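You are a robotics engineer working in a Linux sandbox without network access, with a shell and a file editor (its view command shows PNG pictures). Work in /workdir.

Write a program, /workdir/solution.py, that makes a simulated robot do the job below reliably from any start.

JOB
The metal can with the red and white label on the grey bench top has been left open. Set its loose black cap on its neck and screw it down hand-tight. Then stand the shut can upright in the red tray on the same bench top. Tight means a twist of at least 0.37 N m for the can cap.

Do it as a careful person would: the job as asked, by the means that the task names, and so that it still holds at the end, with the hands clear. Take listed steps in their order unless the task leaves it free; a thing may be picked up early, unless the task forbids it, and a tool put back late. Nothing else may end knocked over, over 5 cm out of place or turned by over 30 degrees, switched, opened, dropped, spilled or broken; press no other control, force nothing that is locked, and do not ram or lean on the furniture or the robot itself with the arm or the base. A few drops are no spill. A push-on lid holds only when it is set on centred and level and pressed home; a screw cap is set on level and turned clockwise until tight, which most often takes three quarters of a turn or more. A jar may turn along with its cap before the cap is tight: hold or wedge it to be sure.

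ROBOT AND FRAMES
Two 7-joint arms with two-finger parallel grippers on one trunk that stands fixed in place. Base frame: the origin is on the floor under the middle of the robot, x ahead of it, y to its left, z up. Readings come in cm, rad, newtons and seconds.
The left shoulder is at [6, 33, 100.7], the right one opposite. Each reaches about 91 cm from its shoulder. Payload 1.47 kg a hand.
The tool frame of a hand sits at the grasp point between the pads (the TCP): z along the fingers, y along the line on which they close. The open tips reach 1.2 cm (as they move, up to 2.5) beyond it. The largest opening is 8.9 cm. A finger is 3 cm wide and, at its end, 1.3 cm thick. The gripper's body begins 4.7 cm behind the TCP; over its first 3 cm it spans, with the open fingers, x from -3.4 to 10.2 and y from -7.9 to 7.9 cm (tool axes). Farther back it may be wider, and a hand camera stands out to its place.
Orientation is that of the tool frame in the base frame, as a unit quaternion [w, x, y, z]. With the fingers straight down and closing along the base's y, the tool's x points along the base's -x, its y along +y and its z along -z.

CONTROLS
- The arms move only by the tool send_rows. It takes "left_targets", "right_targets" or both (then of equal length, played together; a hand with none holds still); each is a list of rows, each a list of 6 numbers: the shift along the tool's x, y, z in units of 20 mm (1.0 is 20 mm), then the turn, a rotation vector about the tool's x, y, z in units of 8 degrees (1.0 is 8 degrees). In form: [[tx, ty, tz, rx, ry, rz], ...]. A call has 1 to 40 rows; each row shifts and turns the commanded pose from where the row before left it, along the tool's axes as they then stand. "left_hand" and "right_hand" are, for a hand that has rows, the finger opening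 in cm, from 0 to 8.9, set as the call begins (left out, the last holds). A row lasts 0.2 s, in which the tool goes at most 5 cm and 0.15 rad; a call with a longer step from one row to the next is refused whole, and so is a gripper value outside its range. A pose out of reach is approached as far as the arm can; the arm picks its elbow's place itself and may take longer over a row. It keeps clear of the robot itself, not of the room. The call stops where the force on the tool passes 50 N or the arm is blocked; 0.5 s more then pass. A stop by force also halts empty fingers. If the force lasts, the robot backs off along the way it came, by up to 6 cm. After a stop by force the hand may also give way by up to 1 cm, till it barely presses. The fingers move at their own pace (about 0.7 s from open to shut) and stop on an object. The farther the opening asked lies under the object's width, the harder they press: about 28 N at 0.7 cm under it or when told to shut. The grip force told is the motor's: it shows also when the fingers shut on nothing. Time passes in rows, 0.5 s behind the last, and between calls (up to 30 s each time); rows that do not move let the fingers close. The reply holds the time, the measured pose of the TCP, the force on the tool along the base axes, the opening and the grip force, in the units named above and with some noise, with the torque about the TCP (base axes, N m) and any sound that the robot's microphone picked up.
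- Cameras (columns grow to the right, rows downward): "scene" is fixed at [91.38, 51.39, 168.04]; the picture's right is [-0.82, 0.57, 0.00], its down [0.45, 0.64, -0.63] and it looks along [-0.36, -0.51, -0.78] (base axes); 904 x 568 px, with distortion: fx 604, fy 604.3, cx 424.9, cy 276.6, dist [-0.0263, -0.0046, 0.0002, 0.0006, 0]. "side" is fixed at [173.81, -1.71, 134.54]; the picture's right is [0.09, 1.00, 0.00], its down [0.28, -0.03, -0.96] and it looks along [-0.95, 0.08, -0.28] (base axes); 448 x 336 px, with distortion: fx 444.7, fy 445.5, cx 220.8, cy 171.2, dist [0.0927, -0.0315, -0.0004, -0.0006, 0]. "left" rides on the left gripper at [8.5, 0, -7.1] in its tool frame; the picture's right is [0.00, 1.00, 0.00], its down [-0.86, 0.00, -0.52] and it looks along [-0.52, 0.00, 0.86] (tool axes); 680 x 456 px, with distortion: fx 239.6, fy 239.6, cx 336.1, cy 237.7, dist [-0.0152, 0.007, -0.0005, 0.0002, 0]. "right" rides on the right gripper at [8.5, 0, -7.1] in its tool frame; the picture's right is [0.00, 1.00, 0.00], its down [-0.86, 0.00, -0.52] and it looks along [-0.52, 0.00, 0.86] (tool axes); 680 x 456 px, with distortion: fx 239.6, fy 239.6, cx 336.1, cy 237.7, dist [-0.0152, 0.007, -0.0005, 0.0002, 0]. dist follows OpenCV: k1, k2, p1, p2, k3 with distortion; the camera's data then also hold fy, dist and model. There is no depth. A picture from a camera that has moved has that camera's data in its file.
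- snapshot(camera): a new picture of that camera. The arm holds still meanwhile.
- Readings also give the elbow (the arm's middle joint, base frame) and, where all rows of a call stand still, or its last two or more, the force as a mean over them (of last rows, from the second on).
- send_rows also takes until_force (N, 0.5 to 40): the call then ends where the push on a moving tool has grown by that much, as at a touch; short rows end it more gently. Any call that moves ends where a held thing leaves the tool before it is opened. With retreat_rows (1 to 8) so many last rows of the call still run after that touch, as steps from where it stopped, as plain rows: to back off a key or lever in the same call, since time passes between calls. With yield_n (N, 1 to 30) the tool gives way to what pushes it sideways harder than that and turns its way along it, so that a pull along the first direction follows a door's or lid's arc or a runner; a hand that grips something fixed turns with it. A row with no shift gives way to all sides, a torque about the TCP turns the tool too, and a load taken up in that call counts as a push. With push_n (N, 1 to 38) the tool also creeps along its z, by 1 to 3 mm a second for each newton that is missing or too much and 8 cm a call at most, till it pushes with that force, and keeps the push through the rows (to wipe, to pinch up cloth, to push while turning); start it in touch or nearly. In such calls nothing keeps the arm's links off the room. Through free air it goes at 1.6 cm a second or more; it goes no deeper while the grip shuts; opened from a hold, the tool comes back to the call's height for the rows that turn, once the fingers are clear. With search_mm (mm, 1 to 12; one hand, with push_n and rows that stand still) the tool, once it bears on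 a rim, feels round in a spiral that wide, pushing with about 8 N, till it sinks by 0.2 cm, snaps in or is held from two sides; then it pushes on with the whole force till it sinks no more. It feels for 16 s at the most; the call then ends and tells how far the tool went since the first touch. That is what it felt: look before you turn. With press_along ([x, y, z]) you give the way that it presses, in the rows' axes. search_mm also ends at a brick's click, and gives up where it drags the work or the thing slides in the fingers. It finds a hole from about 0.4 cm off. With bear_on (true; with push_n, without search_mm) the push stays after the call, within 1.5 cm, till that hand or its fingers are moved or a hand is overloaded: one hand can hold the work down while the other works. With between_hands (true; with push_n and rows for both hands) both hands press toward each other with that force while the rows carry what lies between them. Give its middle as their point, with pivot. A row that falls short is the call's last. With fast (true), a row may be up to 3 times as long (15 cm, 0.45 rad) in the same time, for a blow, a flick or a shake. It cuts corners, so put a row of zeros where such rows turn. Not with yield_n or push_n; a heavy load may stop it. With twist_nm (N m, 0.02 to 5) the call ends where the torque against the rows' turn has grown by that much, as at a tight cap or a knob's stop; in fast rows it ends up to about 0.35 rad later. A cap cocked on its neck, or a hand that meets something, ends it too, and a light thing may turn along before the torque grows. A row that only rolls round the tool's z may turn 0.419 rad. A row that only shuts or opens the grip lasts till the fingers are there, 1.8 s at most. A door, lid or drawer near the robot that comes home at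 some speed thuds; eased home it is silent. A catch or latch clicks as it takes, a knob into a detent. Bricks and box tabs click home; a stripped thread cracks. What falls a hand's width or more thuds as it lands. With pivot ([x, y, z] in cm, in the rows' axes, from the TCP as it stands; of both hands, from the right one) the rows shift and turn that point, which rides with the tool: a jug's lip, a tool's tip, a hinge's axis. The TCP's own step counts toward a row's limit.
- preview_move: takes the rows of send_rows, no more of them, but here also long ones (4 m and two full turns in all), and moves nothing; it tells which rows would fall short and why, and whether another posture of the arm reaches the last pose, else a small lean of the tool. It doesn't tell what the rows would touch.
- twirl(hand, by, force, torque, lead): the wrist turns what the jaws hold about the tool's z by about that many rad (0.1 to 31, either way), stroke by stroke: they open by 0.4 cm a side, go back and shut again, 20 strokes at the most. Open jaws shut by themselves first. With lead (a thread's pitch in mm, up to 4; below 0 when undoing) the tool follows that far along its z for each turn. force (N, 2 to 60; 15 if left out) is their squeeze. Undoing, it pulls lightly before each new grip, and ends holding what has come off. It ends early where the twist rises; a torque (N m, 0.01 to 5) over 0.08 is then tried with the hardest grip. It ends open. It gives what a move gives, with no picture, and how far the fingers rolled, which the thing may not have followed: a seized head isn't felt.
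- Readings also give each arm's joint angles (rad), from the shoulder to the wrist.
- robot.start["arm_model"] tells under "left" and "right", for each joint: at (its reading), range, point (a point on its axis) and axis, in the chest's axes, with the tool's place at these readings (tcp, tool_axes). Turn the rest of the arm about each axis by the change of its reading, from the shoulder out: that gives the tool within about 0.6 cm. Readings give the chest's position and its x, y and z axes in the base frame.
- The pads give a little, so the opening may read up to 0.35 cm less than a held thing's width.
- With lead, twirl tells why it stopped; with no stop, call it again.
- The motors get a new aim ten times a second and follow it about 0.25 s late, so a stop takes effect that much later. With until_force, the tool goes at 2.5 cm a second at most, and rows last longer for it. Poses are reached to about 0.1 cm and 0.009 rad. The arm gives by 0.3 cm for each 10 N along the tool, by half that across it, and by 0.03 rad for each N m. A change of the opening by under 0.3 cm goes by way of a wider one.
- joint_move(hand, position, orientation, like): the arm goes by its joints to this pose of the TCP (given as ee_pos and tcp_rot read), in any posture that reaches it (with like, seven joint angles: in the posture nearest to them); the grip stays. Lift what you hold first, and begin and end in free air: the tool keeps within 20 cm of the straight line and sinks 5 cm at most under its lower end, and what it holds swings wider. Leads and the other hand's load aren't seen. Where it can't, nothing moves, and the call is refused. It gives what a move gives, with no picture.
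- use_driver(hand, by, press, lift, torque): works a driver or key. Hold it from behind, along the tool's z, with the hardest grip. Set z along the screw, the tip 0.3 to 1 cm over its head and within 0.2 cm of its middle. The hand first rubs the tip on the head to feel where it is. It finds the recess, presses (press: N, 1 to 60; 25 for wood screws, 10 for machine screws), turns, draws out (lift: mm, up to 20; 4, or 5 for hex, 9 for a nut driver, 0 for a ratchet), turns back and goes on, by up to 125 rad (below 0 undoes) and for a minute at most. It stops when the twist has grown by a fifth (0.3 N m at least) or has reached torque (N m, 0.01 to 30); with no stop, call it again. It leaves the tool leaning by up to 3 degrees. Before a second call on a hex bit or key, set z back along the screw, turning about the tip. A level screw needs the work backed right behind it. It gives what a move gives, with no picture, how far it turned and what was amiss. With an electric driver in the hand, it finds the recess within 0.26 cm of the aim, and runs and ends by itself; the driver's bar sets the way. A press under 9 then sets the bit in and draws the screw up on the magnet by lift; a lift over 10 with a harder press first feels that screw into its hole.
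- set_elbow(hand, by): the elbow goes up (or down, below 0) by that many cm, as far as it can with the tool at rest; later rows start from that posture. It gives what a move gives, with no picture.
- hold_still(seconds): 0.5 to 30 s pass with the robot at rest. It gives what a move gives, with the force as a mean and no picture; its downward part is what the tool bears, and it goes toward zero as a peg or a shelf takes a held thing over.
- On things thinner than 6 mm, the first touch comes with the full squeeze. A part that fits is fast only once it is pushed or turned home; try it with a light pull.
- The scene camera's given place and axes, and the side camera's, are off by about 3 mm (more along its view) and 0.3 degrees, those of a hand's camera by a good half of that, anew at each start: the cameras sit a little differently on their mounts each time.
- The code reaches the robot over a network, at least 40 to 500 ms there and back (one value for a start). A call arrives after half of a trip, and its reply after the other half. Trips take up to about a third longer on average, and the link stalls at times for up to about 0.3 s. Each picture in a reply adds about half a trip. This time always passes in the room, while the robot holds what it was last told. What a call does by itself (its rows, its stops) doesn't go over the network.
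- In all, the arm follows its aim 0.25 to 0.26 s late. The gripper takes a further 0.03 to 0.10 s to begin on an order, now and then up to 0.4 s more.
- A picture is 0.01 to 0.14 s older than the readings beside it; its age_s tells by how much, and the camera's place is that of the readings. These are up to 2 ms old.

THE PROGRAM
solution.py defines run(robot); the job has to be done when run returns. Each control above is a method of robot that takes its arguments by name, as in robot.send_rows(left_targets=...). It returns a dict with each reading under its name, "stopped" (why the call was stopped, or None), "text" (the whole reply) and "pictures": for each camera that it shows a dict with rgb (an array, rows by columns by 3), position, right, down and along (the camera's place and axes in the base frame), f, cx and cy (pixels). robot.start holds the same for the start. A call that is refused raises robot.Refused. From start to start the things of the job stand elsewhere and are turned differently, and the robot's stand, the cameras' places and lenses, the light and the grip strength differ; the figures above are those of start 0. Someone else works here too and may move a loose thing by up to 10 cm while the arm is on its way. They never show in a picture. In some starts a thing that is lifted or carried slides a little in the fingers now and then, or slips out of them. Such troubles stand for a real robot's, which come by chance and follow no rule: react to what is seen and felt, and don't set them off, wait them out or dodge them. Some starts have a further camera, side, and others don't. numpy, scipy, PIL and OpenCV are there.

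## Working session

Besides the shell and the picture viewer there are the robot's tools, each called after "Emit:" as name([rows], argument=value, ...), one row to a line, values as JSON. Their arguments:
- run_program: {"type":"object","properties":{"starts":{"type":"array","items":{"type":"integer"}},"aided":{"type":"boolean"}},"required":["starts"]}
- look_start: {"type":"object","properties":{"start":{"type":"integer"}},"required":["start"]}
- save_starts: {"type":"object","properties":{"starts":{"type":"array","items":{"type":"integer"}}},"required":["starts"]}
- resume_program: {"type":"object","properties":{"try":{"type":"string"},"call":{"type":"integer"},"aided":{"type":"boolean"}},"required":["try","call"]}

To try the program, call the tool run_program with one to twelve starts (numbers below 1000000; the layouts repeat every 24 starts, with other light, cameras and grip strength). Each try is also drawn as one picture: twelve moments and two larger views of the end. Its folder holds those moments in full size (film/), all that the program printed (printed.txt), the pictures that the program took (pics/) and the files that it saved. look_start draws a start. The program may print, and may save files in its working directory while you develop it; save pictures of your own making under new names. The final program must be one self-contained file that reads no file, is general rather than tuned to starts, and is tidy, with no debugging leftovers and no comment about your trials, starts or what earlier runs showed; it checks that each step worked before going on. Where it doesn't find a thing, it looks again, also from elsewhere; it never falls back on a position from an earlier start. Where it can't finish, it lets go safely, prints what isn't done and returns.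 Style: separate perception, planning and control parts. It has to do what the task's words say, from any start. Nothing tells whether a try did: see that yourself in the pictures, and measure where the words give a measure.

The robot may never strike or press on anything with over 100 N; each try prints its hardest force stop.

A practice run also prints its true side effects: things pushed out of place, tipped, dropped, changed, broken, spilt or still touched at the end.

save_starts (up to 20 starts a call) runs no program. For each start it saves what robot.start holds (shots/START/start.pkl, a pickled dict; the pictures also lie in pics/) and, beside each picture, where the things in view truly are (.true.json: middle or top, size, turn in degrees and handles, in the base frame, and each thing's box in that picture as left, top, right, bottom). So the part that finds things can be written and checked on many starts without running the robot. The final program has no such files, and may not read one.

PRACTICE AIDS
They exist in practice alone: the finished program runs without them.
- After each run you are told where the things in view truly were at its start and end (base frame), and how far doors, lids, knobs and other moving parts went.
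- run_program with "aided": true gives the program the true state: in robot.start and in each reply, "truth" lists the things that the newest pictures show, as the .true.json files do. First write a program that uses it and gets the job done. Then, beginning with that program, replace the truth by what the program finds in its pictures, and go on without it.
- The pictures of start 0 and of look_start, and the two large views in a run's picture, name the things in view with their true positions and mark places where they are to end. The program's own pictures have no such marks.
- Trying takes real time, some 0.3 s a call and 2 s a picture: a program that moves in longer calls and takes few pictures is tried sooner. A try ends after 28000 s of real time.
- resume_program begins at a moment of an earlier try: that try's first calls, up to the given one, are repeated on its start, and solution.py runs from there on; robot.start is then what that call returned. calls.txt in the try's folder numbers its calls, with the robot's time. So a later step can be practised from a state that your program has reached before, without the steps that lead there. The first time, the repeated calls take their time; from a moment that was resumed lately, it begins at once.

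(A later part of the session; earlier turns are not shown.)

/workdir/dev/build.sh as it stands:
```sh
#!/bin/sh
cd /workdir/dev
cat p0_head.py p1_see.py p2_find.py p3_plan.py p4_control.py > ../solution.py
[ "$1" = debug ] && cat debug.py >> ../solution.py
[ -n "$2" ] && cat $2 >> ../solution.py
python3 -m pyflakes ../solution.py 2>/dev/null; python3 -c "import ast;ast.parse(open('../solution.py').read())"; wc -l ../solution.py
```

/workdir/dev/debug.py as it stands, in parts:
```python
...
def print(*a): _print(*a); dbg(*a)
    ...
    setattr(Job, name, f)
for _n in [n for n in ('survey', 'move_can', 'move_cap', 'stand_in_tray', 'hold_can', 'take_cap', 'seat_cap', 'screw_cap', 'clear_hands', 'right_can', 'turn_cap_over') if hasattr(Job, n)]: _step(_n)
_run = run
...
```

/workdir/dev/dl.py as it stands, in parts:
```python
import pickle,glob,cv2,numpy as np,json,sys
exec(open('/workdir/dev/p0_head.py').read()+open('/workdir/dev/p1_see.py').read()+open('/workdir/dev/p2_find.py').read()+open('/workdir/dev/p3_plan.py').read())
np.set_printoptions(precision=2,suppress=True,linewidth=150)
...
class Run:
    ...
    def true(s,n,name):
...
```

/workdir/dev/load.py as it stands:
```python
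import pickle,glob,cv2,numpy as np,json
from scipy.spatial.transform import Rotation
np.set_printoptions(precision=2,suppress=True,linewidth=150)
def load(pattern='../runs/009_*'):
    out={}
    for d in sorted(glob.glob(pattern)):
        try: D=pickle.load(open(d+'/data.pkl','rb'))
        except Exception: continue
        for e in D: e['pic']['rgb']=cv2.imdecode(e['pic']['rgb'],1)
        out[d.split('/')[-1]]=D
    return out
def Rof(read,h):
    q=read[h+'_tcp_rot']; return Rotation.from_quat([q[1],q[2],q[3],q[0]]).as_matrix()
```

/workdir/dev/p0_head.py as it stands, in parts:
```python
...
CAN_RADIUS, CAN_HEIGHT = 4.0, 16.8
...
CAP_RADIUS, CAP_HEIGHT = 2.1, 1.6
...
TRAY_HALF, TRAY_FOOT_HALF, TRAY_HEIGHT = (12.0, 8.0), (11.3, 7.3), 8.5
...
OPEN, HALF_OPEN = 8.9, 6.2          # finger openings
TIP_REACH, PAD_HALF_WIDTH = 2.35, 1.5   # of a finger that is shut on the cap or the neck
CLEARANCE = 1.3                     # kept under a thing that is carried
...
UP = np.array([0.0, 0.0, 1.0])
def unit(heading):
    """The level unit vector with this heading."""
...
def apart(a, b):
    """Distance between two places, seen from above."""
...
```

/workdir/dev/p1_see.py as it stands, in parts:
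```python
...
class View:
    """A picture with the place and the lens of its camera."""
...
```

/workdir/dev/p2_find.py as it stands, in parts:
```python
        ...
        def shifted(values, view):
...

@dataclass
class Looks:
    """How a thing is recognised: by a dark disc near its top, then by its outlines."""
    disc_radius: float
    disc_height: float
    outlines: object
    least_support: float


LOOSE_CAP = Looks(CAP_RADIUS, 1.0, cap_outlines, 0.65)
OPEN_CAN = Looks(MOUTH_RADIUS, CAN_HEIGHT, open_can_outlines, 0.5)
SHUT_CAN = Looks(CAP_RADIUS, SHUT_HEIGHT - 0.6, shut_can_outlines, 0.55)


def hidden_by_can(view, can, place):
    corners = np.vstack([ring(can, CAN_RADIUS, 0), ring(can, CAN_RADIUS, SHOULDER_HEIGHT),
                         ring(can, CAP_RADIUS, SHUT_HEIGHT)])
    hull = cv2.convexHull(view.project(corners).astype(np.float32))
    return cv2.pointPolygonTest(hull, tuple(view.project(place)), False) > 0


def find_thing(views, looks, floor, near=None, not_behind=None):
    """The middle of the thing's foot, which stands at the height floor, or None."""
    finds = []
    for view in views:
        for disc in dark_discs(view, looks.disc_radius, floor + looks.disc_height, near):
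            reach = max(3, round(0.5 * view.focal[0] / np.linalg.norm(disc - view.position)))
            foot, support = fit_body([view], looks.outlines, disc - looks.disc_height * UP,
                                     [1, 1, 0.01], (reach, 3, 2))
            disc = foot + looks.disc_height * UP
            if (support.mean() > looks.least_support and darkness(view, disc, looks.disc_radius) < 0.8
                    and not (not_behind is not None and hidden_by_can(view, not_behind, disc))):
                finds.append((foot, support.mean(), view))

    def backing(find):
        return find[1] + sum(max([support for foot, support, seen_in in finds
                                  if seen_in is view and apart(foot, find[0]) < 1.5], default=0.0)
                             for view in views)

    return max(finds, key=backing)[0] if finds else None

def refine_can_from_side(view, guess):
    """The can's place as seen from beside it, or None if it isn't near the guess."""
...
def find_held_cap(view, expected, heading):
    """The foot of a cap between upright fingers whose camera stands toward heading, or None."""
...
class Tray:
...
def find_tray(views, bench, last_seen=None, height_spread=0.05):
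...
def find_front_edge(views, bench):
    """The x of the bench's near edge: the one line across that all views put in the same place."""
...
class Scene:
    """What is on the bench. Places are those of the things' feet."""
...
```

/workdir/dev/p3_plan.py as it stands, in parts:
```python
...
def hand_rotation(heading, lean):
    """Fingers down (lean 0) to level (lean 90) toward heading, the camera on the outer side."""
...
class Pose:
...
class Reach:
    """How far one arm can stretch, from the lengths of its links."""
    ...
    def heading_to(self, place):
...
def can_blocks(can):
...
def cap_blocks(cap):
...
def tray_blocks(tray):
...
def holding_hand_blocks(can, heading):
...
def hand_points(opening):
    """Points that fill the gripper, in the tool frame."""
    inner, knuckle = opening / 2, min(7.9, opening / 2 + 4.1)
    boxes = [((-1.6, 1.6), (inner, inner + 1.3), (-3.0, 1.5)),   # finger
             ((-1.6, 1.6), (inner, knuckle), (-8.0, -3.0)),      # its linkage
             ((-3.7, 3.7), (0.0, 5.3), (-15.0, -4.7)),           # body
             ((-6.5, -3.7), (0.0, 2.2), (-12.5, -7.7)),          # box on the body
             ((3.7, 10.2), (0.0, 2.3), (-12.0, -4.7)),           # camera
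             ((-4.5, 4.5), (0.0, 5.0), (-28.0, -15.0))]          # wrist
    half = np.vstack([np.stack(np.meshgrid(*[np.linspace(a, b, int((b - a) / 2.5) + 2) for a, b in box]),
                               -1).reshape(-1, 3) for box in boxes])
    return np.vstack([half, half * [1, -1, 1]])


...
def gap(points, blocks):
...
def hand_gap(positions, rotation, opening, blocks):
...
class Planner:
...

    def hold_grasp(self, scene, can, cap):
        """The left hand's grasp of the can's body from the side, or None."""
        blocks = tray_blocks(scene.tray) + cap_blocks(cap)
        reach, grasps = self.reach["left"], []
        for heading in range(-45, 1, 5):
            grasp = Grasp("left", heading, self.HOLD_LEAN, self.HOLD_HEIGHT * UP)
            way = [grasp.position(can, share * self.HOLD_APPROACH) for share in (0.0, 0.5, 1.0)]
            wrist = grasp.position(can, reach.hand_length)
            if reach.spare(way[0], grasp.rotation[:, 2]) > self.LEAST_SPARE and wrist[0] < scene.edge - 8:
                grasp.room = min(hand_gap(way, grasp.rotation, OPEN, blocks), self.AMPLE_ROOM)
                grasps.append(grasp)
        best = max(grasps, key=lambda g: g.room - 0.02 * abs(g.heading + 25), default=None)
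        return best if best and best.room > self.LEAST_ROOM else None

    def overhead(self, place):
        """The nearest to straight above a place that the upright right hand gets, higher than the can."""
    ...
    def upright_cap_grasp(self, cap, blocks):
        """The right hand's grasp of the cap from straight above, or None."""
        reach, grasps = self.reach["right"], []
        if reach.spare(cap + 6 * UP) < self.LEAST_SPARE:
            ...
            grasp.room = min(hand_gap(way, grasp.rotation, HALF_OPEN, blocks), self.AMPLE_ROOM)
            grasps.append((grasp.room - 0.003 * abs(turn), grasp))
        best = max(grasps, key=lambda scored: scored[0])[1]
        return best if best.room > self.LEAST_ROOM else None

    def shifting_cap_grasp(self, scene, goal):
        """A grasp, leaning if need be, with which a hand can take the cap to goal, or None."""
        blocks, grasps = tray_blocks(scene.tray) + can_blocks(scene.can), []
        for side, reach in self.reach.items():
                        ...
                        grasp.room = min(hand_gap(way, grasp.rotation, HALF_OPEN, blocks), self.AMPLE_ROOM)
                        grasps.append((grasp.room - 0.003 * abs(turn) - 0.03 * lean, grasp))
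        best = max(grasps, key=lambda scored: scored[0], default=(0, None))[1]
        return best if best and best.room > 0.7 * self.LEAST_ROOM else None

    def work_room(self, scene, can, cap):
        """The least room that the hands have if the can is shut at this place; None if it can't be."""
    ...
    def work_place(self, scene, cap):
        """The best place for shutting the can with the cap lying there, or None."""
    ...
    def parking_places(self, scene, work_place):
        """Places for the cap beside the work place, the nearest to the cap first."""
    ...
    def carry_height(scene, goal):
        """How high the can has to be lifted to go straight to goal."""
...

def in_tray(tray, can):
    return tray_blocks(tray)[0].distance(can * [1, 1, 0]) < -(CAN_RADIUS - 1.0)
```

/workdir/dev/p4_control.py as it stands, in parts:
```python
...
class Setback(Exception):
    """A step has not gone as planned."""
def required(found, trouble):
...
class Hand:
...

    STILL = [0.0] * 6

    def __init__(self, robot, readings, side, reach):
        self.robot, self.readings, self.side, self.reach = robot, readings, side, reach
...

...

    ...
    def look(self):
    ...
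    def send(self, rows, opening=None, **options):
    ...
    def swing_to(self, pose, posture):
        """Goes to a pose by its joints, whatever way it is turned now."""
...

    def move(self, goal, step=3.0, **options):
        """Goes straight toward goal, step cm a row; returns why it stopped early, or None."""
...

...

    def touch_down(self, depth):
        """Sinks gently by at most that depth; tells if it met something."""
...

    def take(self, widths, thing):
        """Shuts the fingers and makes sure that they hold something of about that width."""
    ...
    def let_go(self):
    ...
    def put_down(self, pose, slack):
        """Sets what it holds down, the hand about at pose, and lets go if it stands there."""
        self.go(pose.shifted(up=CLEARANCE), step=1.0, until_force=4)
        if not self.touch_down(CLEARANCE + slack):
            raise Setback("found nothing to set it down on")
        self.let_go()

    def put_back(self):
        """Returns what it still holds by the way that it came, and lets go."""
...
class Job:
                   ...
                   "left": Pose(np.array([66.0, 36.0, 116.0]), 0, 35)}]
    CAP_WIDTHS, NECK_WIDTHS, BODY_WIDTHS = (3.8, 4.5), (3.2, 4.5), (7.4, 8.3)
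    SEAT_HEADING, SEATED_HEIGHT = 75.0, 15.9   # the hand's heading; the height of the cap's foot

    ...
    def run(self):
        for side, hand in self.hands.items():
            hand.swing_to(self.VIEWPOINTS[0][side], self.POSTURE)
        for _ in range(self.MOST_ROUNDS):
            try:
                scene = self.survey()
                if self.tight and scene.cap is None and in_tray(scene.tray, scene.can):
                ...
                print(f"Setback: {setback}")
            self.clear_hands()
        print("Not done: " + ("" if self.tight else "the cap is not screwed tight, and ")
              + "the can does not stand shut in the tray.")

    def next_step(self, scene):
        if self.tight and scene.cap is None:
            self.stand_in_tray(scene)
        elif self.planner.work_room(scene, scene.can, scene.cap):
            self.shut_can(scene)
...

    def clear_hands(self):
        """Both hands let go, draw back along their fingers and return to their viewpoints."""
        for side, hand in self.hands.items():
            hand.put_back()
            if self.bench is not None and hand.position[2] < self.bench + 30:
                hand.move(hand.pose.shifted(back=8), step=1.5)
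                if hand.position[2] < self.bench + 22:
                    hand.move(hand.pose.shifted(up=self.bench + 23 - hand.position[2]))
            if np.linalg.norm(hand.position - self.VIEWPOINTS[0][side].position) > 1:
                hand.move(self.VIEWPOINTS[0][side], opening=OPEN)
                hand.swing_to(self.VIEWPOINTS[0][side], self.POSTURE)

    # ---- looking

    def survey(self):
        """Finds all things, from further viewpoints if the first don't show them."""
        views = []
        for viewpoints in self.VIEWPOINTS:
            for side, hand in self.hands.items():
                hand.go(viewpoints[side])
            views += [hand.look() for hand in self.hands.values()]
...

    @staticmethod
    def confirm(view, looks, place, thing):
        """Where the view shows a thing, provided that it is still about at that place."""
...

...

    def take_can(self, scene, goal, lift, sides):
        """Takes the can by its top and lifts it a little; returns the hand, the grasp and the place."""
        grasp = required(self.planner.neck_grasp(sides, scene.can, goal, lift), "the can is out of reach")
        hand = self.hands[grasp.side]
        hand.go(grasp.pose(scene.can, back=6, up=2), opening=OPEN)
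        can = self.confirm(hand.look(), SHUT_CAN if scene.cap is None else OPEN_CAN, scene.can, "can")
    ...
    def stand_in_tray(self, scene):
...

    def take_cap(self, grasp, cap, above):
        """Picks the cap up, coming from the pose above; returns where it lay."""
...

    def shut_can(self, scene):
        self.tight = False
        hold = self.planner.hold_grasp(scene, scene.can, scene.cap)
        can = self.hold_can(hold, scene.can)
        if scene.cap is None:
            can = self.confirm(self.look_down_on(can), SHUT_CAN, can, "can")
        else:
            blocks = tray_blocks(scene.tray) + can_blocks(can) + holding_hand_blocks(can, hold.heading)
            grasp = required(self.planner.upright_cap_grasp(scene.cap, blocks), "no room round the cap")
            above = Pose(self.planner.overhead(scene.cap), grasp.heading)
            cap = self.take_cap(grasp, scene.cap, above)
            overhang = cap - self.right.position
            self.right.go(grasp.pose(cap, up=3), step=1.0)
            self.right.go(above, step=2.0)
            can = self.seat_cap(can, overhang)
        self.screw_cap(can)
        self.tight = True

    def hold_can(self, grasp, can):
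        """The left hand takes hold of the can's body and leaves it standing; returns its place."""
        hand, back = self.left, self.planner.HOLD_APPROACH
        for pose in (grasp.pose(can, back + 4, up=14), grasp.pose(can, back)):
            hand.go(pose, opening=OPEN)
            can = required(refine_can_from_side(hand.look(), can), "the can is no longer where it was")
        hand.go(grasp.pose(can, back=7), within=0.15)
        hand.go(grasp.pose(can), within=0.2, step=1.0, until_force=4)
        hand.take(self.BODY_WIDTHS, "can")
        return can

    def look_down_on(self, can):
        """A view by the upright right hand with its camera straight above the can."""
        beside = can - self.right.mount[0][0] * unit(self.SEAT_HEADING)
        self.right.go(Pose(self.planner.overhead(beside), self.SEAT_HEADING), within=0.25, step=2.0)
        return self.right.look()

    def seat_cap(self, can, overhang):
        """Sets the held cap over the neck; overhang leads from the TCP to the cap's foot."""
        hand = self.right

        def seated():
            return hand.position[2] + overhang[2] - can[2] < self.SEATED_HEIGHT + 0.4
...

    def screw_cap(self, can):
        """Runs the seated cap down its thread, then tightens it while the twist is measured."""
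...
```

```bash
cd /workdir/dev; cp p3_plan.py p3_plan.v2; cp p4_control.py p4_control.v2; python3 - <<'EOF'
import re
s=open('p3_plan.py').read()
s=s.replace("((-6.5, -3.7), (0.0, 2.2), (-12.5, -7.7))","((-6.0, -3.7), (0.0, 2.2), (-12.5, -7.9))")
a=s.index("@dataclass\nclass Grasp:"); b=s.index("    def hold_grasp(")
s=s[:a]+'''@dataclass
class Grasp:
    side: str
    heading: float
    lean: float
    height: float        # of the TCP over the thing's foot
    short: float = 0.0   # by how much the TCP stays short of the thing's axis
    room: float = 0.0    # between the hand and what stands nearby

    @property
    def rotation(self):
        return hand_rotation(self.heading, self.lean)

    def pose(self, foot, back=0.0, up=0.0):
        position = foot + self.height * UP - self.short * unit(self.heading)
        return Pose(position, self.heading, self.lean).shifted(back, up)

    def position(self, foot, back=0.0, up=0.0):
        return self.pose(foot, back, up).position


def pinch(side, heading, lean, lowest):
    """A grasp from above in which the fingers' lowest corners come down to that height."""
    sine, cosine = np.sin(np.radians(lean)), np.cos(np.radians(lean))
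    return Grasp(side, heading, lean, lowest + TIP_REACH * cosine + PAD_HALF_WIDTH * sine, 0.9 * sine)


def best_of(scored, least_room):
    """The grasp with the highest score among those that leave that much room, or None."""
    roomy = [(grasp.room + score, grasp) for score, grasp in scored if grasp.room > least_room]
    return max(roomy, key=lambda pair: pair[0])[1] if roomy else None


class Planner:
    """Chooses grasps, places and ways."""

    LEAST_ROOM, AMPLE_ROOM, LEAST_SPARE = 1.2, 3.5, 1.0
    HOLD_HEIGHT, HOLD_LEAN, CAN_APPROACH = 7.0, 83.0, 10.0
    CARRY_HEIGHT, CARRY_LEANS = 10.2, (55, 60, 65, 70, 75, 80)
    TRAY_LIFT, BESIDE_TRAY = TRAY_HEIGHT + 2.5, 22.0
    CAP_CARRY_HEIGHT, CAP_HOVER_HEIGHT = 22.3, 20.8   # of the TCP over the bench

    def __init__(self, start):
        self.reach = {side: Reach(start, side) for side in ("left", "right")}

    def carry_grasp(self, scene, goal):
        """A grasp of the can's body with which a hand can take it to goal, or None."""
        into_tray, lift = in_tray(scene.tray, goal), self.carry_height(scene, goal)
        blocks, scored = tray_blocks(scene.tray) + cap_blocks(scene.cap), []
        for side, reach in self.reach.items():
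            farther = max(scene.can, goal, key=lambda place: apart(place, reach.shoulder))
            for lean in self.CARRY_LEANS[:2] if into_tray else self.CARRY_LEANS:
                for turn in range(-50, 51, 10):
                    grasp = Grasp(side, reach.heading_to(farther) + turn, lean, self.CARRY_HEIGHT, 0.6)
                    spare = min(reach.spare(grasp.position(place, up=up), grasp.rotation[:, 2])
                                for place in (scene.can, goal) for up in (0, lift))
                    if spare < self.LEAST_SPARE:
                        continue
                    way = [grasp.position(place, share * self.CAN_APPROACH) for share in (0.0, 0.5, 1.0)
                           for place in ([scene.can] if into_tray else [scene.can, goal])]
                    if not into_tray:
                        way += [grasp.position(place, up=lift) for place in np.linspace(scene.can, goal, 6)]
                    grasp.room = min(hand_gap(way, grasp.rotation, OPEN, blocks), self.LEAST_ROOM + 1)
                    scored.append((0.2 * min(spare, 6) - 0.02 * abs(turn) - 0.03 * lean, grasp))
        return best_of(scored, 0.4)

'''+s[b:]
s=s.replace('''        reach, grasps = self.reach["left"], []
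        for heading in range(-45, 1, 5):
            grasp = Grasp("left", heading, self.HOLD_LEAN, self.HOLD_HEIGHT * UP)
            way = [grasp.position(can, share * self.HOLD_APPROACH) for share in (0.0, 0.5, 1.0)]''','''        reach, scored = self.reach["left"], []
        for heading in range(-45, 1, 5):
            grasp = Grasp("left", heading, self.HOLD_LEAN, self.HOLD_HEIGHT)
            way = [grasp.position(can, share * self.CAN_APPROACH) for share in (0.0, 0.5, 1.0)]''')
s=s.replace('''                grasps.append(grasp)
        best = max(grasps, key=lambda g: g.room - 0.02 * abs(g.heading + 25), default=None)
        return best if best and best.room > self.LEAST_ROOM else None''','''                scored.append((-0.02 * abs(heading + 25), grasp))
        return best_of(scored, self.LEAST_ROOM)''')
s=s.replace('''        reach, grasps = self.reach["right"], []''','''        reach, scored = self.reach["right"], []''')
s=s.replace('''            grasps.append((grasp.room - 0.003 * abs(turn), grasp))
        best = max(grasps, key=lambda scored: scored[0])[1]
        return best if best.room > self.LEAST_ROOM else None''','''            scored.append((-0.003 * abs(turn), grasp))
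        return best_of(scored, self.LEAST_ROOM)''')
s=s.replace("blocks, grasps = tray_blocks(scene.tray) + can_blocks(scene.can), []","blocks, scored = tray_blocks(scene.tray) + can_blocks(scene.can), []")
s=s.replace('''                        grasps.append((grasp.room - 0.003 * abs(turn) - 0.03 * lean, grasp))
        best = max(grasps, key=lambda scored: scored[0], default=(0, None))[1]
        return best if best and best.room > 0.7 * self.LEAST_ROOM else None''','''                        scored.append((-0.003 * abs(turn) - 0.03 * lean, grasp))
        return best_of(scored, 0.7 * self.LEAST_ROOM)''')
a=s.index("    @staticmethod\n    def carry_height"); b=s.index("def in_tray(")
s=s[:a]+'''    def carry_height(self, scene, goal):
        """How high the can has to be lifted to go straight to goal."""
        way = np.linspace(scene.can, goal, 30)

        def crosses(blocks):
            return gap(way, blocks) < min(CAN_RADIUS + 1.0, gap(scene.can, blocks) - 0.3)

        if crosses(tray_blocks(scene.tray)):
            return self.TRAY_LIFT
        return CLEARANCE + CAP_HEIGHT * crosses(cap_blocks(scene.cap))

    def next_place_for_shut_can(self, scene):
        """The tray if the can stands beside it, else a place beside it, or None."""
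        tray = scene.tray
        if apart(scene.can, tray.centre) < self.BESIDE_TRAY and self.carry_grasp(scene, tray.centre):
            return tray.centre
        places = [tray.centre + distance * unit(heading)
                  for distance in np.arange(14.0, self.BESIDE_TRAY - 1) for heading in range(100, 300, 10)]
        places = [place for place in places if place[0] > scene.edge + CAN_RADIUS + 2
                  and gap(place, tray_blocks(tray)) > CAN_RADIUS + 2.5]
        places.sort(key=lambda place: apart(place, tray.centre) + 0.2 * apart(place, scene.can)
                    - 0.5 * min(place[0] - scene.edge, 15) + self.carry_height(scene, place))
        return next((place for place in places if self.carry_grasp(scene, place)
                     and self.carry_grasp(replace(scene, can=place), tray.centre)), None)


'''+s[b:]
open('p3_plan.py','w').write(s)
EOF
cat > t_plan.py <<'EOF'
exec(open('p0_head.py').read()+open('p1_see.py').read()+open('p2_find.py').read()+open('p3_plan.py').read())
from load import *
import time,os
if not os.path.exists('layouts.pkl'):
    L=[]
    for i in range(24):
        s=pickle.load(open(f'../shots/{i}/start.pkl','rb'))
        th={t['name']:t for f in glob.glob(f'../shots/{i}/pics/*.true.json') for t in json.load(open(f))['things']}
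        V=[View(p) for p in s['pictures'].values()]
        can=np.array(th['empty cement can']['centre'][:2]+[80.]); tr=th['red parts tray']
        cap=find_thing(V,LOOSE_CAP,80,near=np.array([72,-20]),not_behind=can); edge=find_front_edge(V,80)
        if cap is None: print(i,'no cap'); cap=np.array([72,-20,80.])
        L.append((i,{k:v for k,v in s.items() if k!='pictures'},round(edge/5)*5,np.array(tr['centre'][:2]+[80.]),tr['yaw'],can,cap))
    pickle.dump(L,open('layouts.pkl','wb'))
def G(g): return g and f'{g.side[0]} h{g.heading:.0f} l{g.lean} r{g.room:.1f}'
for i,s,edge,tc,ty,can,cap in pickle.load(open('layouts.pkl','rb')):
    sc=Scene(80,edge,Tray(tc,ty),can,cap)
    P=Planner(s); t0=time.time()
    here=P.work_room(sc,can,cap); w=P.work_place(sc,cap)
    o=f'{i} edge {edge} can {can[:2].round()} cap {cap[:2].round()} tray {tc[:2].round()} here {here and round(here,1)} '
    if w is None:
        w=P.work_place(sc,None); pk=P.parking_places(sc,w); g=P.shifting_cap_grasp(sc,pk[0])
        o+=f'PARK {pk[0][:2]} {G(g)} '; sc.cap=cap=pk[0]; w=P.work_place(sc,cap)
    if here: w=can
    g=P.carry_grasp(sc,w)
    o+=f'| work {w[:2]} {G(g)} lift {P.carry_height(sc,w):.1f} '
    sc.can=w; sc.cap=None
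    for k in range(2):
        b=P.next_place_for_shut_can(sc)
        if b is None: o+='NONE'; break
        o+=f'| {b[:2].round()} {G(P.carry_grasp(sc,b))} {P.carry_height(sc,b):.1f} '
        if in_tray(sc.tray,b): break
        sc.can=b
    print(o,round(time.time()-t0,1))
EOF
python3 t_plan.py
```

```text
0 edge 60 can [78. -6.] cap [ 72. -21.] tray [73. 27.] here None | work [66. -7.] l h-28 l55 r2.2 lift 1.3 | [80. 10.] l h-18 l55 r1.3 1.3 | [73. 27.] l h-18 l55 r1.3 11.0  4.7
1 edge 50 can [ 58. -12.] cap [ 67. -26.] tray [65. 38.] here 3.5 | work [ 58.4 -11.5] l h-40 l55 r2.2 lift 1.3 | [65. 22.] r h43 l55 r2.2 1.3 | [65. 38.] l h19 l55 r2.1 11.0  7.2
2 edge 60 can [76. -1.] cap [ 72. -24.] tray [71. 28.] here None | work [ 68. -11.] l h-26 l55 r2.2 lift 1.3 | [71.  8.] r h32 l55 r2.2 1.3 | [71. 28.] l h19 l55 r2.0 11.0  5.4
3 edge 55 can [77.  9.] cap [ 67. -15.] tray [68. 29.] here None | work [63.  0.] r h31 l55 r2.2 lift 1.3 | [71. 10.] r h44 l55 r2.1 1.3 | [68. 29.] r h45 l60 r2.2 11.0  6.1
4 edge 60 can [88. -2.] cap [ 73. -14.] tray [71. 23.] here None | work [ 66. -30.] r h21 l55 r2.2 lift 2.9 | [68.  5.] r h32 l55 r2.2 1.3 | [71. 23.] r h41 l60 r2.2 11.0  8.4
5 edge 55 can [72.  2.] cap [ 67. -19.] tray [72. 38.] here None | work [64. -3.] l h-25 l55 r2.2 lift 1.3 | [72. 18.] r h38 l55 r2.2 1.3 | [72. 38.] l h38 l55 r2.2 11.0  5.6
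6 edge 55 can [81. -8.] cap [ 67. -20.] tray [66. 33.] here None | work [65. -5.] r h19 l55 r2.2 lift 1.3 | [72. 18.] r h38 l55 r1.7 1.3 | [66. 33.] l h-13 l55 r1.3 11.0  5.4
7 edge 60 can [74. -6.] cap [ 72. -25.] tray [71. 38.] here None | work [ 68. -11.] l h-30 l55 r2.2 lift 1.3 | [74. 22.] r h39 l55 r2.2 1.3 | [71. 38.] l h31 l55 r2.1 11.0  5.0
8 edge 60 can [79. -1.] cap [ 72. -20.] tray [73. 28.] here None | work [66. -7.] l h-25 l55 r2.2 lift 1.3 | [80. 10.] l h-17 l55 r1.3 1.3 | [73. 28.] l h-17 l55 r1.3 11.0  4.6
9 edge 60 can [ 83. -14.] cap [ 71. -20.] tray [74. 30.] here None | work [66. -7.] r h14 l55 r2.2 lift 1.3 | [74. 14.] r h35 l55 r2.2 1.3 | [74. 30.] l h25 l55 r2.2 11.0  4.2
10 edge 55 can [ 73. -10.] cap [ 67. -20.] tray [70.  6.] here None PARK [ 65. -31.] r h12 l45 r3.5 | work [ 64. -15.] r h19 l55 r2.1 lift 1.3 | [70. -8.] r h51 l55 r2.2 1.3 | [70.  6.] r h52 l55 r2.2 11.0  11.3
11 edge 60 can [ 70. -10.] cap [ 72. -25.] tray [70. 23.] here None | work [ 68. -11.] l h-34 l55 r2.2 lift 1.3 | [70.  3.] r h29 l55 r2.2 1.3 | [70. 23.] r h41 l60 r2.2 11.0  5.1
12 edge 60 can [84. -1.] cap [ 72. -14.] tray [71. 47.] here None | work [ 68. -30.] r h23 l55 r2.2 lift 2.9 | [78. 29.] l h-45 l55 r1.3 1.3 | [71. 47.] l h-4 l55 r1.4 11.0  5.5
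13 edge 60 can [67.  3.] cap [ 72. -20.] tray [73. 30.] here None | work [66. -7.] l h-34 l55 r2.2 lift 1.3 | [73. 11.] r h33 l55 r2.1 1.3 | [73. 30.] l h32 l55 r2.0 11.0  5.3
14 edge 55 can [80.  9.] cap [ 67. -15.] tray [67. 31.] here None | work [63. -1.] l h-18 l55 r2.2 lift 1.3 | [70. 12.] r h55 l55 r2.2 1.3 | [67. 31.] l h-28 l55 r1.2 11.0  4.4
15 edge 60 can [82. -9.] cap [ 72. -15.] tray [72. 40.] here None | work [65. -4.] r h17 l55 r2.2 lift 1.3 | [77. 26.] l h-5 l55 r0.8 1.3 | [72. 40.] l h-5 l55 r0.8 11.0  4.8
16 edge 60 can [77. -3.] cap [ 72. -15.] tray [74. 34.] here None | work [ 66. -30.] r h23 l55 r2.2 lift 2.9 | [71. 15.] r h37 l55 r2.2 1.3 | [74. 34.] l h31 l55 r2.2 11.0  6.0
17 edge 55 can [78. -9.] cap [ 67. -19.] tray [72. 20.] here None | work [64. -5.] l h-30 l55 r2.2 lift 1.3 | [69.  1.] r h48 l55 r2.2 1.3 | [72. 20.] r h48 l60 r2.2 11.0  4.6
18 edge 60 can [78. -6.] cap [ 72. -20.] tray [71. 30.] here None | work [66. -7.] l h-29 l55 r2.2 lift 1.3 | [76. 16.] l h-34 l55 r1.3 1.3 | [71. 30.] l h-23 l55 r1.3 11.0  3.4
19 edge 60 can [ 73. -10.] cap [ 72. -20.] tray [74. 11.] here None | work [ 65. -10.] r h19 l55 r2.1 lift 1.3 | [79. -3.] l h-26 l55 r1.3 1.3 | [74. 11.] l h-26 l55 r1.3 11.0  4.7
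20 edge 55 can [81.  4.] cap [ 67. -25.] tray [68. 32.] here None | work [65. -5.] l h-21 l55 r2.2 lift 1.3 | [73. 18.] l h-33 l55 r1.3 1.3 | [68. 32.] l h-23 l55 r1.3 11.0  8.6
21 edge 60 can [84. -5.] cap [ 72. -21.] tray [71. 19.] here None | work [66. -7.] r h20 l55 r2.2 lift 1.3 | [71. -1.] r h26 l55 r2.2 1.3 | [71. 19.] r h39 l55 r2.2 11.0  4.0
22 edge 65 can [78. -8.] cap [ 77. -25.] tray [81. 11.] here None PARK [ 75. -42.] r h7 l15 r3.5 | work [ 71. -26.] r h29 l55 r2.2 lift 1.3 | [81. -8.] r h38 l55 r2.2 1.3 | [81. 11.] r h40 l60 r2.2 11.0  4.4
23 edge 60 can [ 79. -12.] cap [ 72. -25.] tray [71.  8.] here None | work [ 68. -11.] r h16 l55 r2.2 lift 1.3 | [71.  8.] l h-35 l55 r2.2 11.0  3.1
```

```bash
cd /workdir/dev; grep -h "read_scene" ../runs/013_start1/printed.txt | head -2 | cut -c1-300; python3 - <<'EOF'
s=open('p3_plan.py').read()
s=s.replace("gap(place, tray_blocks(tray)) > CAN_RADIUS + 2.5]","gap(place, tray_blocks(tray)) > CAN_RADIUS + 3]")
open('p3_plan.py','w').write(s)
s=open('p4_control.py').read()
a=s.index("    def move(self, goal"); b=s.index("    def touch_down(")
s=s[:a]+'''    def move(self, *way, step=3.0, **options):
        """Goes straight from pose to pose, step cm a row; returns why it stopped early, or None."""
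        rows, frame = [], self.rotation
        for start, goal in zip((self.pose, *way), way):
            angles = [(pose.heading, pose.lean) for pose in (start, goal)]
            count = 1 + int(max(np.linalg.norm(goal.position - start.position) / step,
                                np.linalg.norm(np.subtract(*angles)) / 6.5))
            shift = (goal.position - start.position) / count
            for heading, lean in np.linspace(*angles, count + 1)[1:]:
                turn = Rotation.from_matrix(frame.T @ hand_rotation(heading, lean))
                rows.append([*(shift @ frame / 2), *(turn.as_rotvec(degrees=True) / 8)])
                frame = hand_rotation(heading, lean)
        return self.send(np.array(rows).tolist(), **options)

    def go(self, *way, within=0.4, **options):
        """Goes along the poses and makes sure that it is at the last, still holding what it held."""
        goal = way[-1]
        for poses in [way] + 4 * [[goal]]:
            stopped = self.move(*poses, **options)
            if self.trail and self.width < 1.5:
                raise Setback(f"the {self.side} hand lost what it held")
            miss = np.linalg.norm(goal.position - self.position)
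            if stopped or miss < within or miss > 3:
                break
        if miss > within + 0.3:
            raise Setback(f"the {self.side} hand did not get through: {stopped or 'out of reach'}")
        if self.trail:
            self.trail += way

'''+s[b:]
s=s.replace('''        """Sets what it holds down, the hand about at pose, and lets go if it stands there."""
        self.go(pose.shifted(up=CLEARANCE), step=1.0, until_force=4)
        if not self.touch_down(CLEARANCE + slack):
            raise Setback("found nothing to set it down on")
        self.let_go()''','''        """Lowers what it holds and lets go if it comes to stand within slack of the hand's pose."""
        self.move(pose.shifted(up=-slack), step=0.5, until_force=3)
        if self.width < 1.5:
            raise Setback(f"the {self.side} hand lost what it held")
        if not -slack + 0.1 < self.position[2] - pose.position[2] < self.MOST_SLIDE:
            raise Setback("it did not come to stand where it should")
        self.let_go()''')
s=s.replace('''    STILL = [0.0] * 6
''','''    STILL = [0.0] * 6
    MOST_SLIDE = 3.5   # by which a held thing may have sunk in the fingers
''')
s=s.replace('''    CAP_WIDTHS, NECK_WIDTHS, BODY_WIDTHS = (3.8, 4.5), (3.2, 4.5), (7.4, 8.3)
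''','''    RESTS = {"right": Pose(np.array([50.0, -48.0, 118.0]), 25, 45),
             "left": Pose(np.array([50.0, 48.0, 118.0]), -25, 45)}
    CAP_WIDTHS, BODY_WIDTHS = (3.8, 4.5), (7.2, 8.3)
''')
s=s.replace('''        for side, hand in self.hands.items():
            hand.swing_to(self.VIEWPOINTS[0][side], self.POSTURE)
        for _ in range(self.MOST_ROUNDS):
            try:
                scene''','''        self.clear_hands()
        for _ in range(self.MOST_ROUNDS):
            try:
                scene''')
s=s.replace('''            self.stand_in_tray(scene)
        elif''','''            self.move_can(scene, required(self.planner.next_place_for_shut_can(scene),
                                          "there is no way into the tray"))
        elif''')
a=s.index("    def clear_hands("); b=s.index("    # ---- looking")
s=s[:a]+'''    def clear_hands(self):
        """Both hands let go, draw back along their fingers and go to rest, each on its own side."""
        for side, hand in self.hands.items():
            try:
                hand.put_back()
                if self.bench is not None and hand.position[2] < self.bench + 30:
                    hand.move(hand.pose.shifted(back=8), step=1.5)
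                    hand.move(hand.pose.shifted(up=max(self.bench + 25 - hand.position[2], 0)))
                    hand.move(self.RESTS[side], opening=OPEN)
                hand.swing_to(self.RESTS[side], self.POSTURE)
            except self.robot.Refused as refusal:
                print(f"The {side} hand could not go to rest: {refusal}")

    def free_way_for(self, side):
        """Takes the other hand out of the way; returns this one."""
        other = "left" if side == "right" else "right"
        self.hands[other].go(self.RESTS[other])
        return self.hands[side]

'''+s[b:]
a=s.index("    def take_can("); b=s.index("    def take_cap(")
s=s[:a]+'''    def take_can(self, grasp, can):
        """Takes hold of the can's body from the side and leaves it standing; returns its place."""
        hand, back = self.free_way_for(grasp.side), self.planner.CAN_APPROACH
        for pose in (grasp.pose(can, back + 4, up=14 - 0.3 * (90 - grasp.lean)), grasp.pose(can, back)):
            hand.go(pose, opening=OPEN)
            can = required(refine_can_from_side(hand.look(), can), "the can is no longer where it was")
        hand.go(grasp.pose(can, back=7), within=0.15)
        hand.go(grasp.pose(can), within=0.2, step=1.0, until_force=4)
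        hand.take(self.BODY_WIDTHS, "can")
        return can

    def move_can(self, scene, goal):
        grasp = required(self.planner.carry_grasp(scene, goal), "the can cannot be grasped")
        hand, lift = self.hands[grasp.side], self.planner.carry_height(scene, goal)
        can = self.take_can(grasp, scene.can)
        if lift > TRAY_HEIGHT:
            self.confirm_tray(scene)
            hand.go(grasp.pose(can, up=lift), grasp.pose(can, up=lift), grasp.pose(goal, up=lift),
                    grasp.pose(goal, up=lift), step=2.5)
        else:
            hand.go(grasp.pose(can, up=lift), step=0.7)
            hand.go(grasp.pose(goal, up=lift), step=2.0)
        hand.put_down(grasp.pose(goal), slack=0.8)

    def confirm_tray(self, scene):
        tray = find_tray([hand.look() for hand in self.hands.values()], scene.bench, scene.tray)
        if tray is None or apart(tray.centre, scene.tray.centre) > 1.5:
            raise Setback("the tray is no longer where it was")

'''+s[b:]
s=s.replace('''        hand = self.hands[grasp.side]
        above = grasp.pose(scene.cap, back''','''        hand = self.free_way_for(grasp.side)
        above = grasp.pose(scene.cap, back''')
a=s.index("    def shut_can("); b=s.index("    def screw_cap(")
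s=s[:a]+'''    def shut_can(self, scene):
        self.tight = False
        hold = self.planner.hold_grasp(scene, scene.can, scene.cap)
        can = self.take_can(hold, scene.can)
        can = self.confirm(self.look_down_on(can), OPEN_CAN if scene.cap is not None else SHUT_CAN, can, "can")
        if scene.cap is not None:
            blocks = tray_blocks(scene.tray) + can_blocks(can) + holding_hand_blocks(can, hold.heading)
            grasp = required(self.planner.upright_cap_grasp(scene.cap, blocks), "no room round the cap")
            above = Pose(self.planner.overhead(scene.cap), grasp.heading)
            cap = self.take_cap(grasp, scene.cap, above)
            overhang = cap - self.right.position
            overhang -= (overhang @ self.right.rotation[:, 1]) * self.right.rotation[:, 1]
            on_rim = Pose(can + CAN_HEIGHT * UP - overhang, grasp.heading)
            self.right.go(above, on_rim.shifted(up=1.5), step=3.5)
            self.seat_cap(can, on_rim, overhang)
        self.screw_cap(can)
        self.tight = True

    def look_down_on(self, can):
        """A view by the upright right hand with its camera straight above the can."""
        beside = can - self.right.mount[0][0] * unit(self.SEAT_HEADING)
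        self.right.go(Pose(self.planner.overhead(beside), self.SEAT_HEADING), within=0.25, step=2.0)
        return self.right.look()

    def seat_cap(self, can, on_rim, overhang):
        """Lowers the held cap till it sits over the neck; overhang leads from the TCP to its foot."""
        hand = self.right
        for _ in range(3):
            hand.move(on_rim.shifted(up=-1.2), step=0.5, until_force=3)
            hand.send([hand.STILL] * 5, push_n=8, search_mm=5)
            if hand.width < self.CAP_WIDTHS[0]:
                raise Setback("the right hand lost what it held")
            expected = hand.position + overhang
            seen = find_held_cap(hand.look(), expected, on_rim.heading)
            if (expected if seen is None else seen)[2] - can[2] < self.SEATED_HEIGHT + 0.4:
                hand.let_go()
                return
            hand.go(hand.pose.shifted(up=1.0), step=0.5)
            hand.go(on_rim.shifted(up=1.5), within=0.12, step=0.5)
        raise Setback("the cap did not go over the neck")

'''+s[b:]
open('p4_control.py','w').write(s)
s=open('debug.py').read()
s=s.replace("'hold_can',","'take_can',")
open('debug.py','w').write(s)
EOF
./build.sh debug
```

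```text
      read_scene -> Scene(bench=np.float64(80.1986052885808), edge=55.0, tray=Tray(centre=array([65.41, 37.8 , 80.16]), heading=np.float64(157.95795278841513)), can=array([ 58.41, -11.49,  80.2 ]), cap=array([ 66.92, -24.9 ,  80.2 ])) (2.0s)
      read_scene -> Scene(bench=np.float64(80.1986052885808), edge=55.0, tray=Tray(centre=array([65.43, 37.86, 80.17]), heading=np.float64(158.01768745141698)), can=array([ 58.36, -11.36,  80.2 ]), cap=None) (2.1s)
1164 ../solution.py
```

Emit:
run_program(starts=[2,3,4,10,19,12], aided=true)

```text
start 2: the program ran to its end; ended at 2014 s after 844 calls; force stops 0; side effects: none; picture: runs/017_start2/film.png
truly, at the start (base frame, cm): empty cement can middle [75.6, -1.4, 88.4], turned -69.0 degrees; red parts tray middle [71.0, 28.3, 84.2], turned -109.0 degrees
truly, at the end (base frame, cm): empty cement can middle [67.6, -12.0, 88.4], turned -70.0 degrees; red parts tray middle [71.0, 28.3, 84.2], turned -109.0 degrees
truly, parts that move: left out button slides from 0 (shut) to 4 (open) mm: -0 at the start, -0 to -0 on the way, -0 at the end; left in button slides from 0 (shut) to 4 (open) mm: -0 at the start, -0 to -0 on the way, -0 at the end
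Setback: the cap did not go over the neck
Setback: the cap did not go over the neck
Setback: the cap did not go over the neck
Setback: the cap did not go over the neck
Setback: the cap did not go over the neck
Setback: the cap did not go over the neck
Setback: the cap is no longer where it was
Setback: the cap did not go over the neck
Setback: the cap did not go over the neck
Setback: the cap did not go over the neck
Setback: the cap did not go over the neck
Setback: the cap did not go over the neck
Setback: the cap did not go over the neck
Not done: the cap is not screwed tight, and the can does not stand shut in the tray.

start 3: the program ran to its end; ended at 1803 s after 808 calls; force stops 0; side effects: none; picture: runs/017_start3/film.png
truly, at the start (base frame, cm): empty cement can middle [77.1, 9.1, 88.4], turned -177.0 degrees; red parts tray middle [67.7, 29.2, 84.2], turned -89.0 degrees; can cap middle [67.0, -15.0, 80.8], turned -90.0 degrees
truly, at the end (base frame, cm): empty cement can middle [62.8, -0.2, 88.4], turned 170.0 degrees; red parts tray middle [67.7, 29.2, 84.2], turned -89.0 degrees
truly, parts that move: left out button slides from 0 (shut) to 4 (open) mm: -0 at the start, -0 to -0 on the way, -0 at the end
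Setback: the cap did not go over the neck
Setback: the cap did not go over the neck
Setback: the cap did not go over the neck
Setback: the cap did not go over the neck
Setback: the cap did not go over the neck
Setback: the cap did not go over the neck
Setback: the cap did not go over the neck
Setback: the cap did not go over the neck
Setback: the cap did not go over the neck
Setback: the cap did not go over the neck
Setback: the cap did not go over the neck
Setback: the cap did not go over the neck
Setback: the cap did not go over the neck
Not done: the cap is not screwed tight, and the can does not stand shut in the tray.

start 4: the program ran to its end; ended at 1772 s after 797 calls; force stops 0; side effects: none; picture: runs/017_start4/film.png
truly, at the start (base frame, cm): empty cement can middle [88.1, -1.5, 88.4], turned -7.0 degrees; red parts tray middle [70.9, 22.6, 84.2], turned -43.0 degrees
truly, at the end (base frame, cm): empty cement can middle [66.7, -29.5, 88.4], turned -10.0 degrees; red parts tray middle [70.9, 22.6, 84.2], turned -43.0 degrees
truly, parts that move: left out button slides from 0 (shut) to 4 (open) mm: -0 at the start, -0 to -0 on the way, -0 at the end; right out button slides from 0 (shut) to 4 (open) mm: -0 at the start, -0 to -0 on the way, -0 at the end; left in button slides from 0 (shut) to 4 (open) mm: -0 at the start, -0 to -0 on the way, -0 at the end; right in button slides from 0 (shut) to 4 (open) mm: -0 at the start, -0 to -0 on the way, -0 at the end; reset button slides from 0 (shut) to 4 (open) mm: -0 at the start, -0 to -0 on the way, -0 at the end
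Setback: the cap did not go over the neck
Setback: the cap did not go over the neck
Setback: the cap did not go over the neck
Setback: the cap did not go over the neck
Setback: the cap did not go over the neck
Setback: the can is no longer where it was
Setback: the cap did not go over the neck
Setback: the cap did not go over the neck
Setback: the cap did not go over the neck
Setback: the cap did not go over the neck
Setback: the cap did not go over the neck
Setback: the cap did not go over the neck
Setback: the cap did not go over the neck
Not done: the cap is not screwed tight, and the can does not stand shut in the tray.

start 10: the program ran to its end; ended at 524 s after 218 calls; force stops 0; side effects: none; picture: runs/017_start10/film.png
truly, at the start (base frame, cm): empty cement can middle [73.4, -10.2, 88.4], turned -84.0 degrees; red parts tray middle [70.0, 6.5, 84.2], turned 8.0 degrees; can cap middle [67.0, -20.0, 80.8], turned -90.0 degrees
truly, at the end (base frame, cm): empty cement can middle [69.4, 6.4, 88.8], turned -83.0 degrees; red parts tray middle [70.0, 6.5, 84.2], turned 8.0 degrees; can cap middle [69.4, 6.4, 96.8], turned -2.0 degrees
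truly, parts that move: left in button slides from 0 (shut) to 4 (open) mm: -0 at the start, -0 to -0 on the way, -0 at the end; left out button slides from 0 (shut) to 4 (open) mm: -0 at the start, -0 to -0 on the way, -0 at the end; right out button slides from 0 (shut) to 4 (open) mm: -0 at the start, -0 to -0 on the way, -0 at the end; right in button slides from 0 (shut) to 4 (open) mm: -0 at the start, -0 to -0 on the way, -0 at the end; enabling button slides from 0 (shut) to 4 (open) mm: -0 at the start, -0 to -0 on the way, -0 at the end
Setback: the cap did not go over the neck
The cap is tightened to 0.69 N m.
Setback: the left hand lost what it held
Setback: could not find the can, its cap or the tray
Done: the can is shut tight and stands in the tray.

start 19: the program ran to its end; ended at 1048 s after 508 calls; force stops 0; side effects: none; picture: runs/017_start19/film.png
truly, at the start (base frame, cm): empty cement can middle [73.2, -9.8, 88.4], turned -109.0 degrees; red parts tray middle [74.0, 10.7, 84.2], turned -151.0 degrees
truly, at the end (base frame, cm): empty cement can middle [65.5, -9.7, 88.4], turned -117.0 degrees; red parts tray middle [74.0, 10.7, 84.2], turned -151.0 degrees
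truly, parts that move: left out button slides from 0 (shut) to 4 (open) mm: -0 at the start, -0 to -0 on the way, -0 at the end
Setback: the cap did not go over the neck
Setback: the cap did not go over the neck
Setback: the twist rose to only 0.08 N m
Setback: the can is no longer where it was
Setback: the can is no longer where it was
Setback: the can is no longer where it was
Setback: the can is no longer where it was
Setback: the can is no longer where it was
Setback: the can is no longer where it was
Setback: the can is no longer where it was
Setback: the can is no longer where it was
Setback: the can is no longer where it was
Setback: the can is no longer where it was
Not done: the cap is not screwed tight, and the can does not stand shut in the tray.

start 12: the program ran to its end; ended at 1082 s after 507 calls; force stops 0; side effects: none; picture: runs/017_start12/film.png
truly, at the start (base frame, cm): empty cement can middle [83.6, -0.6, 88.4], turned 136.0 degrees; red parts tray middle [71.0, 47.4, 84.2], turned -54.0 degrees
truly, at the end (base frame, cm): empty cement can middle [64.9, -4.0, 88.4], turned 139.0 degrees; red parts tray middle [71.0, 47.4, 84.2], turned -54.0 degrees
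truly, parts that move: left out button slides from 0 (shut) to 4 (open) mm: -0 at the start, -0 to -0 on the way, -0 at the end
Setback: the cap is no longer where it was
Setback: the cap did not go over the neck
Setback: the cap is no longer where it was
Setback: the cap did not go over the neck
Setback: the cap is no longer where it was
Setback: the cap is no longer where it was
Setback: the cap is no longer where it was
Setback: the cap is no longer where it was
Setback: the cap did not go over the neck
Setback: the right hand lost what it held
Setback: the can is no longer where it was
Setback: the can is no longer where it was
Setback: the can is no longer where it was
Not done: the cap is not screwed tight, and the can does not stand shut in the tray.
```

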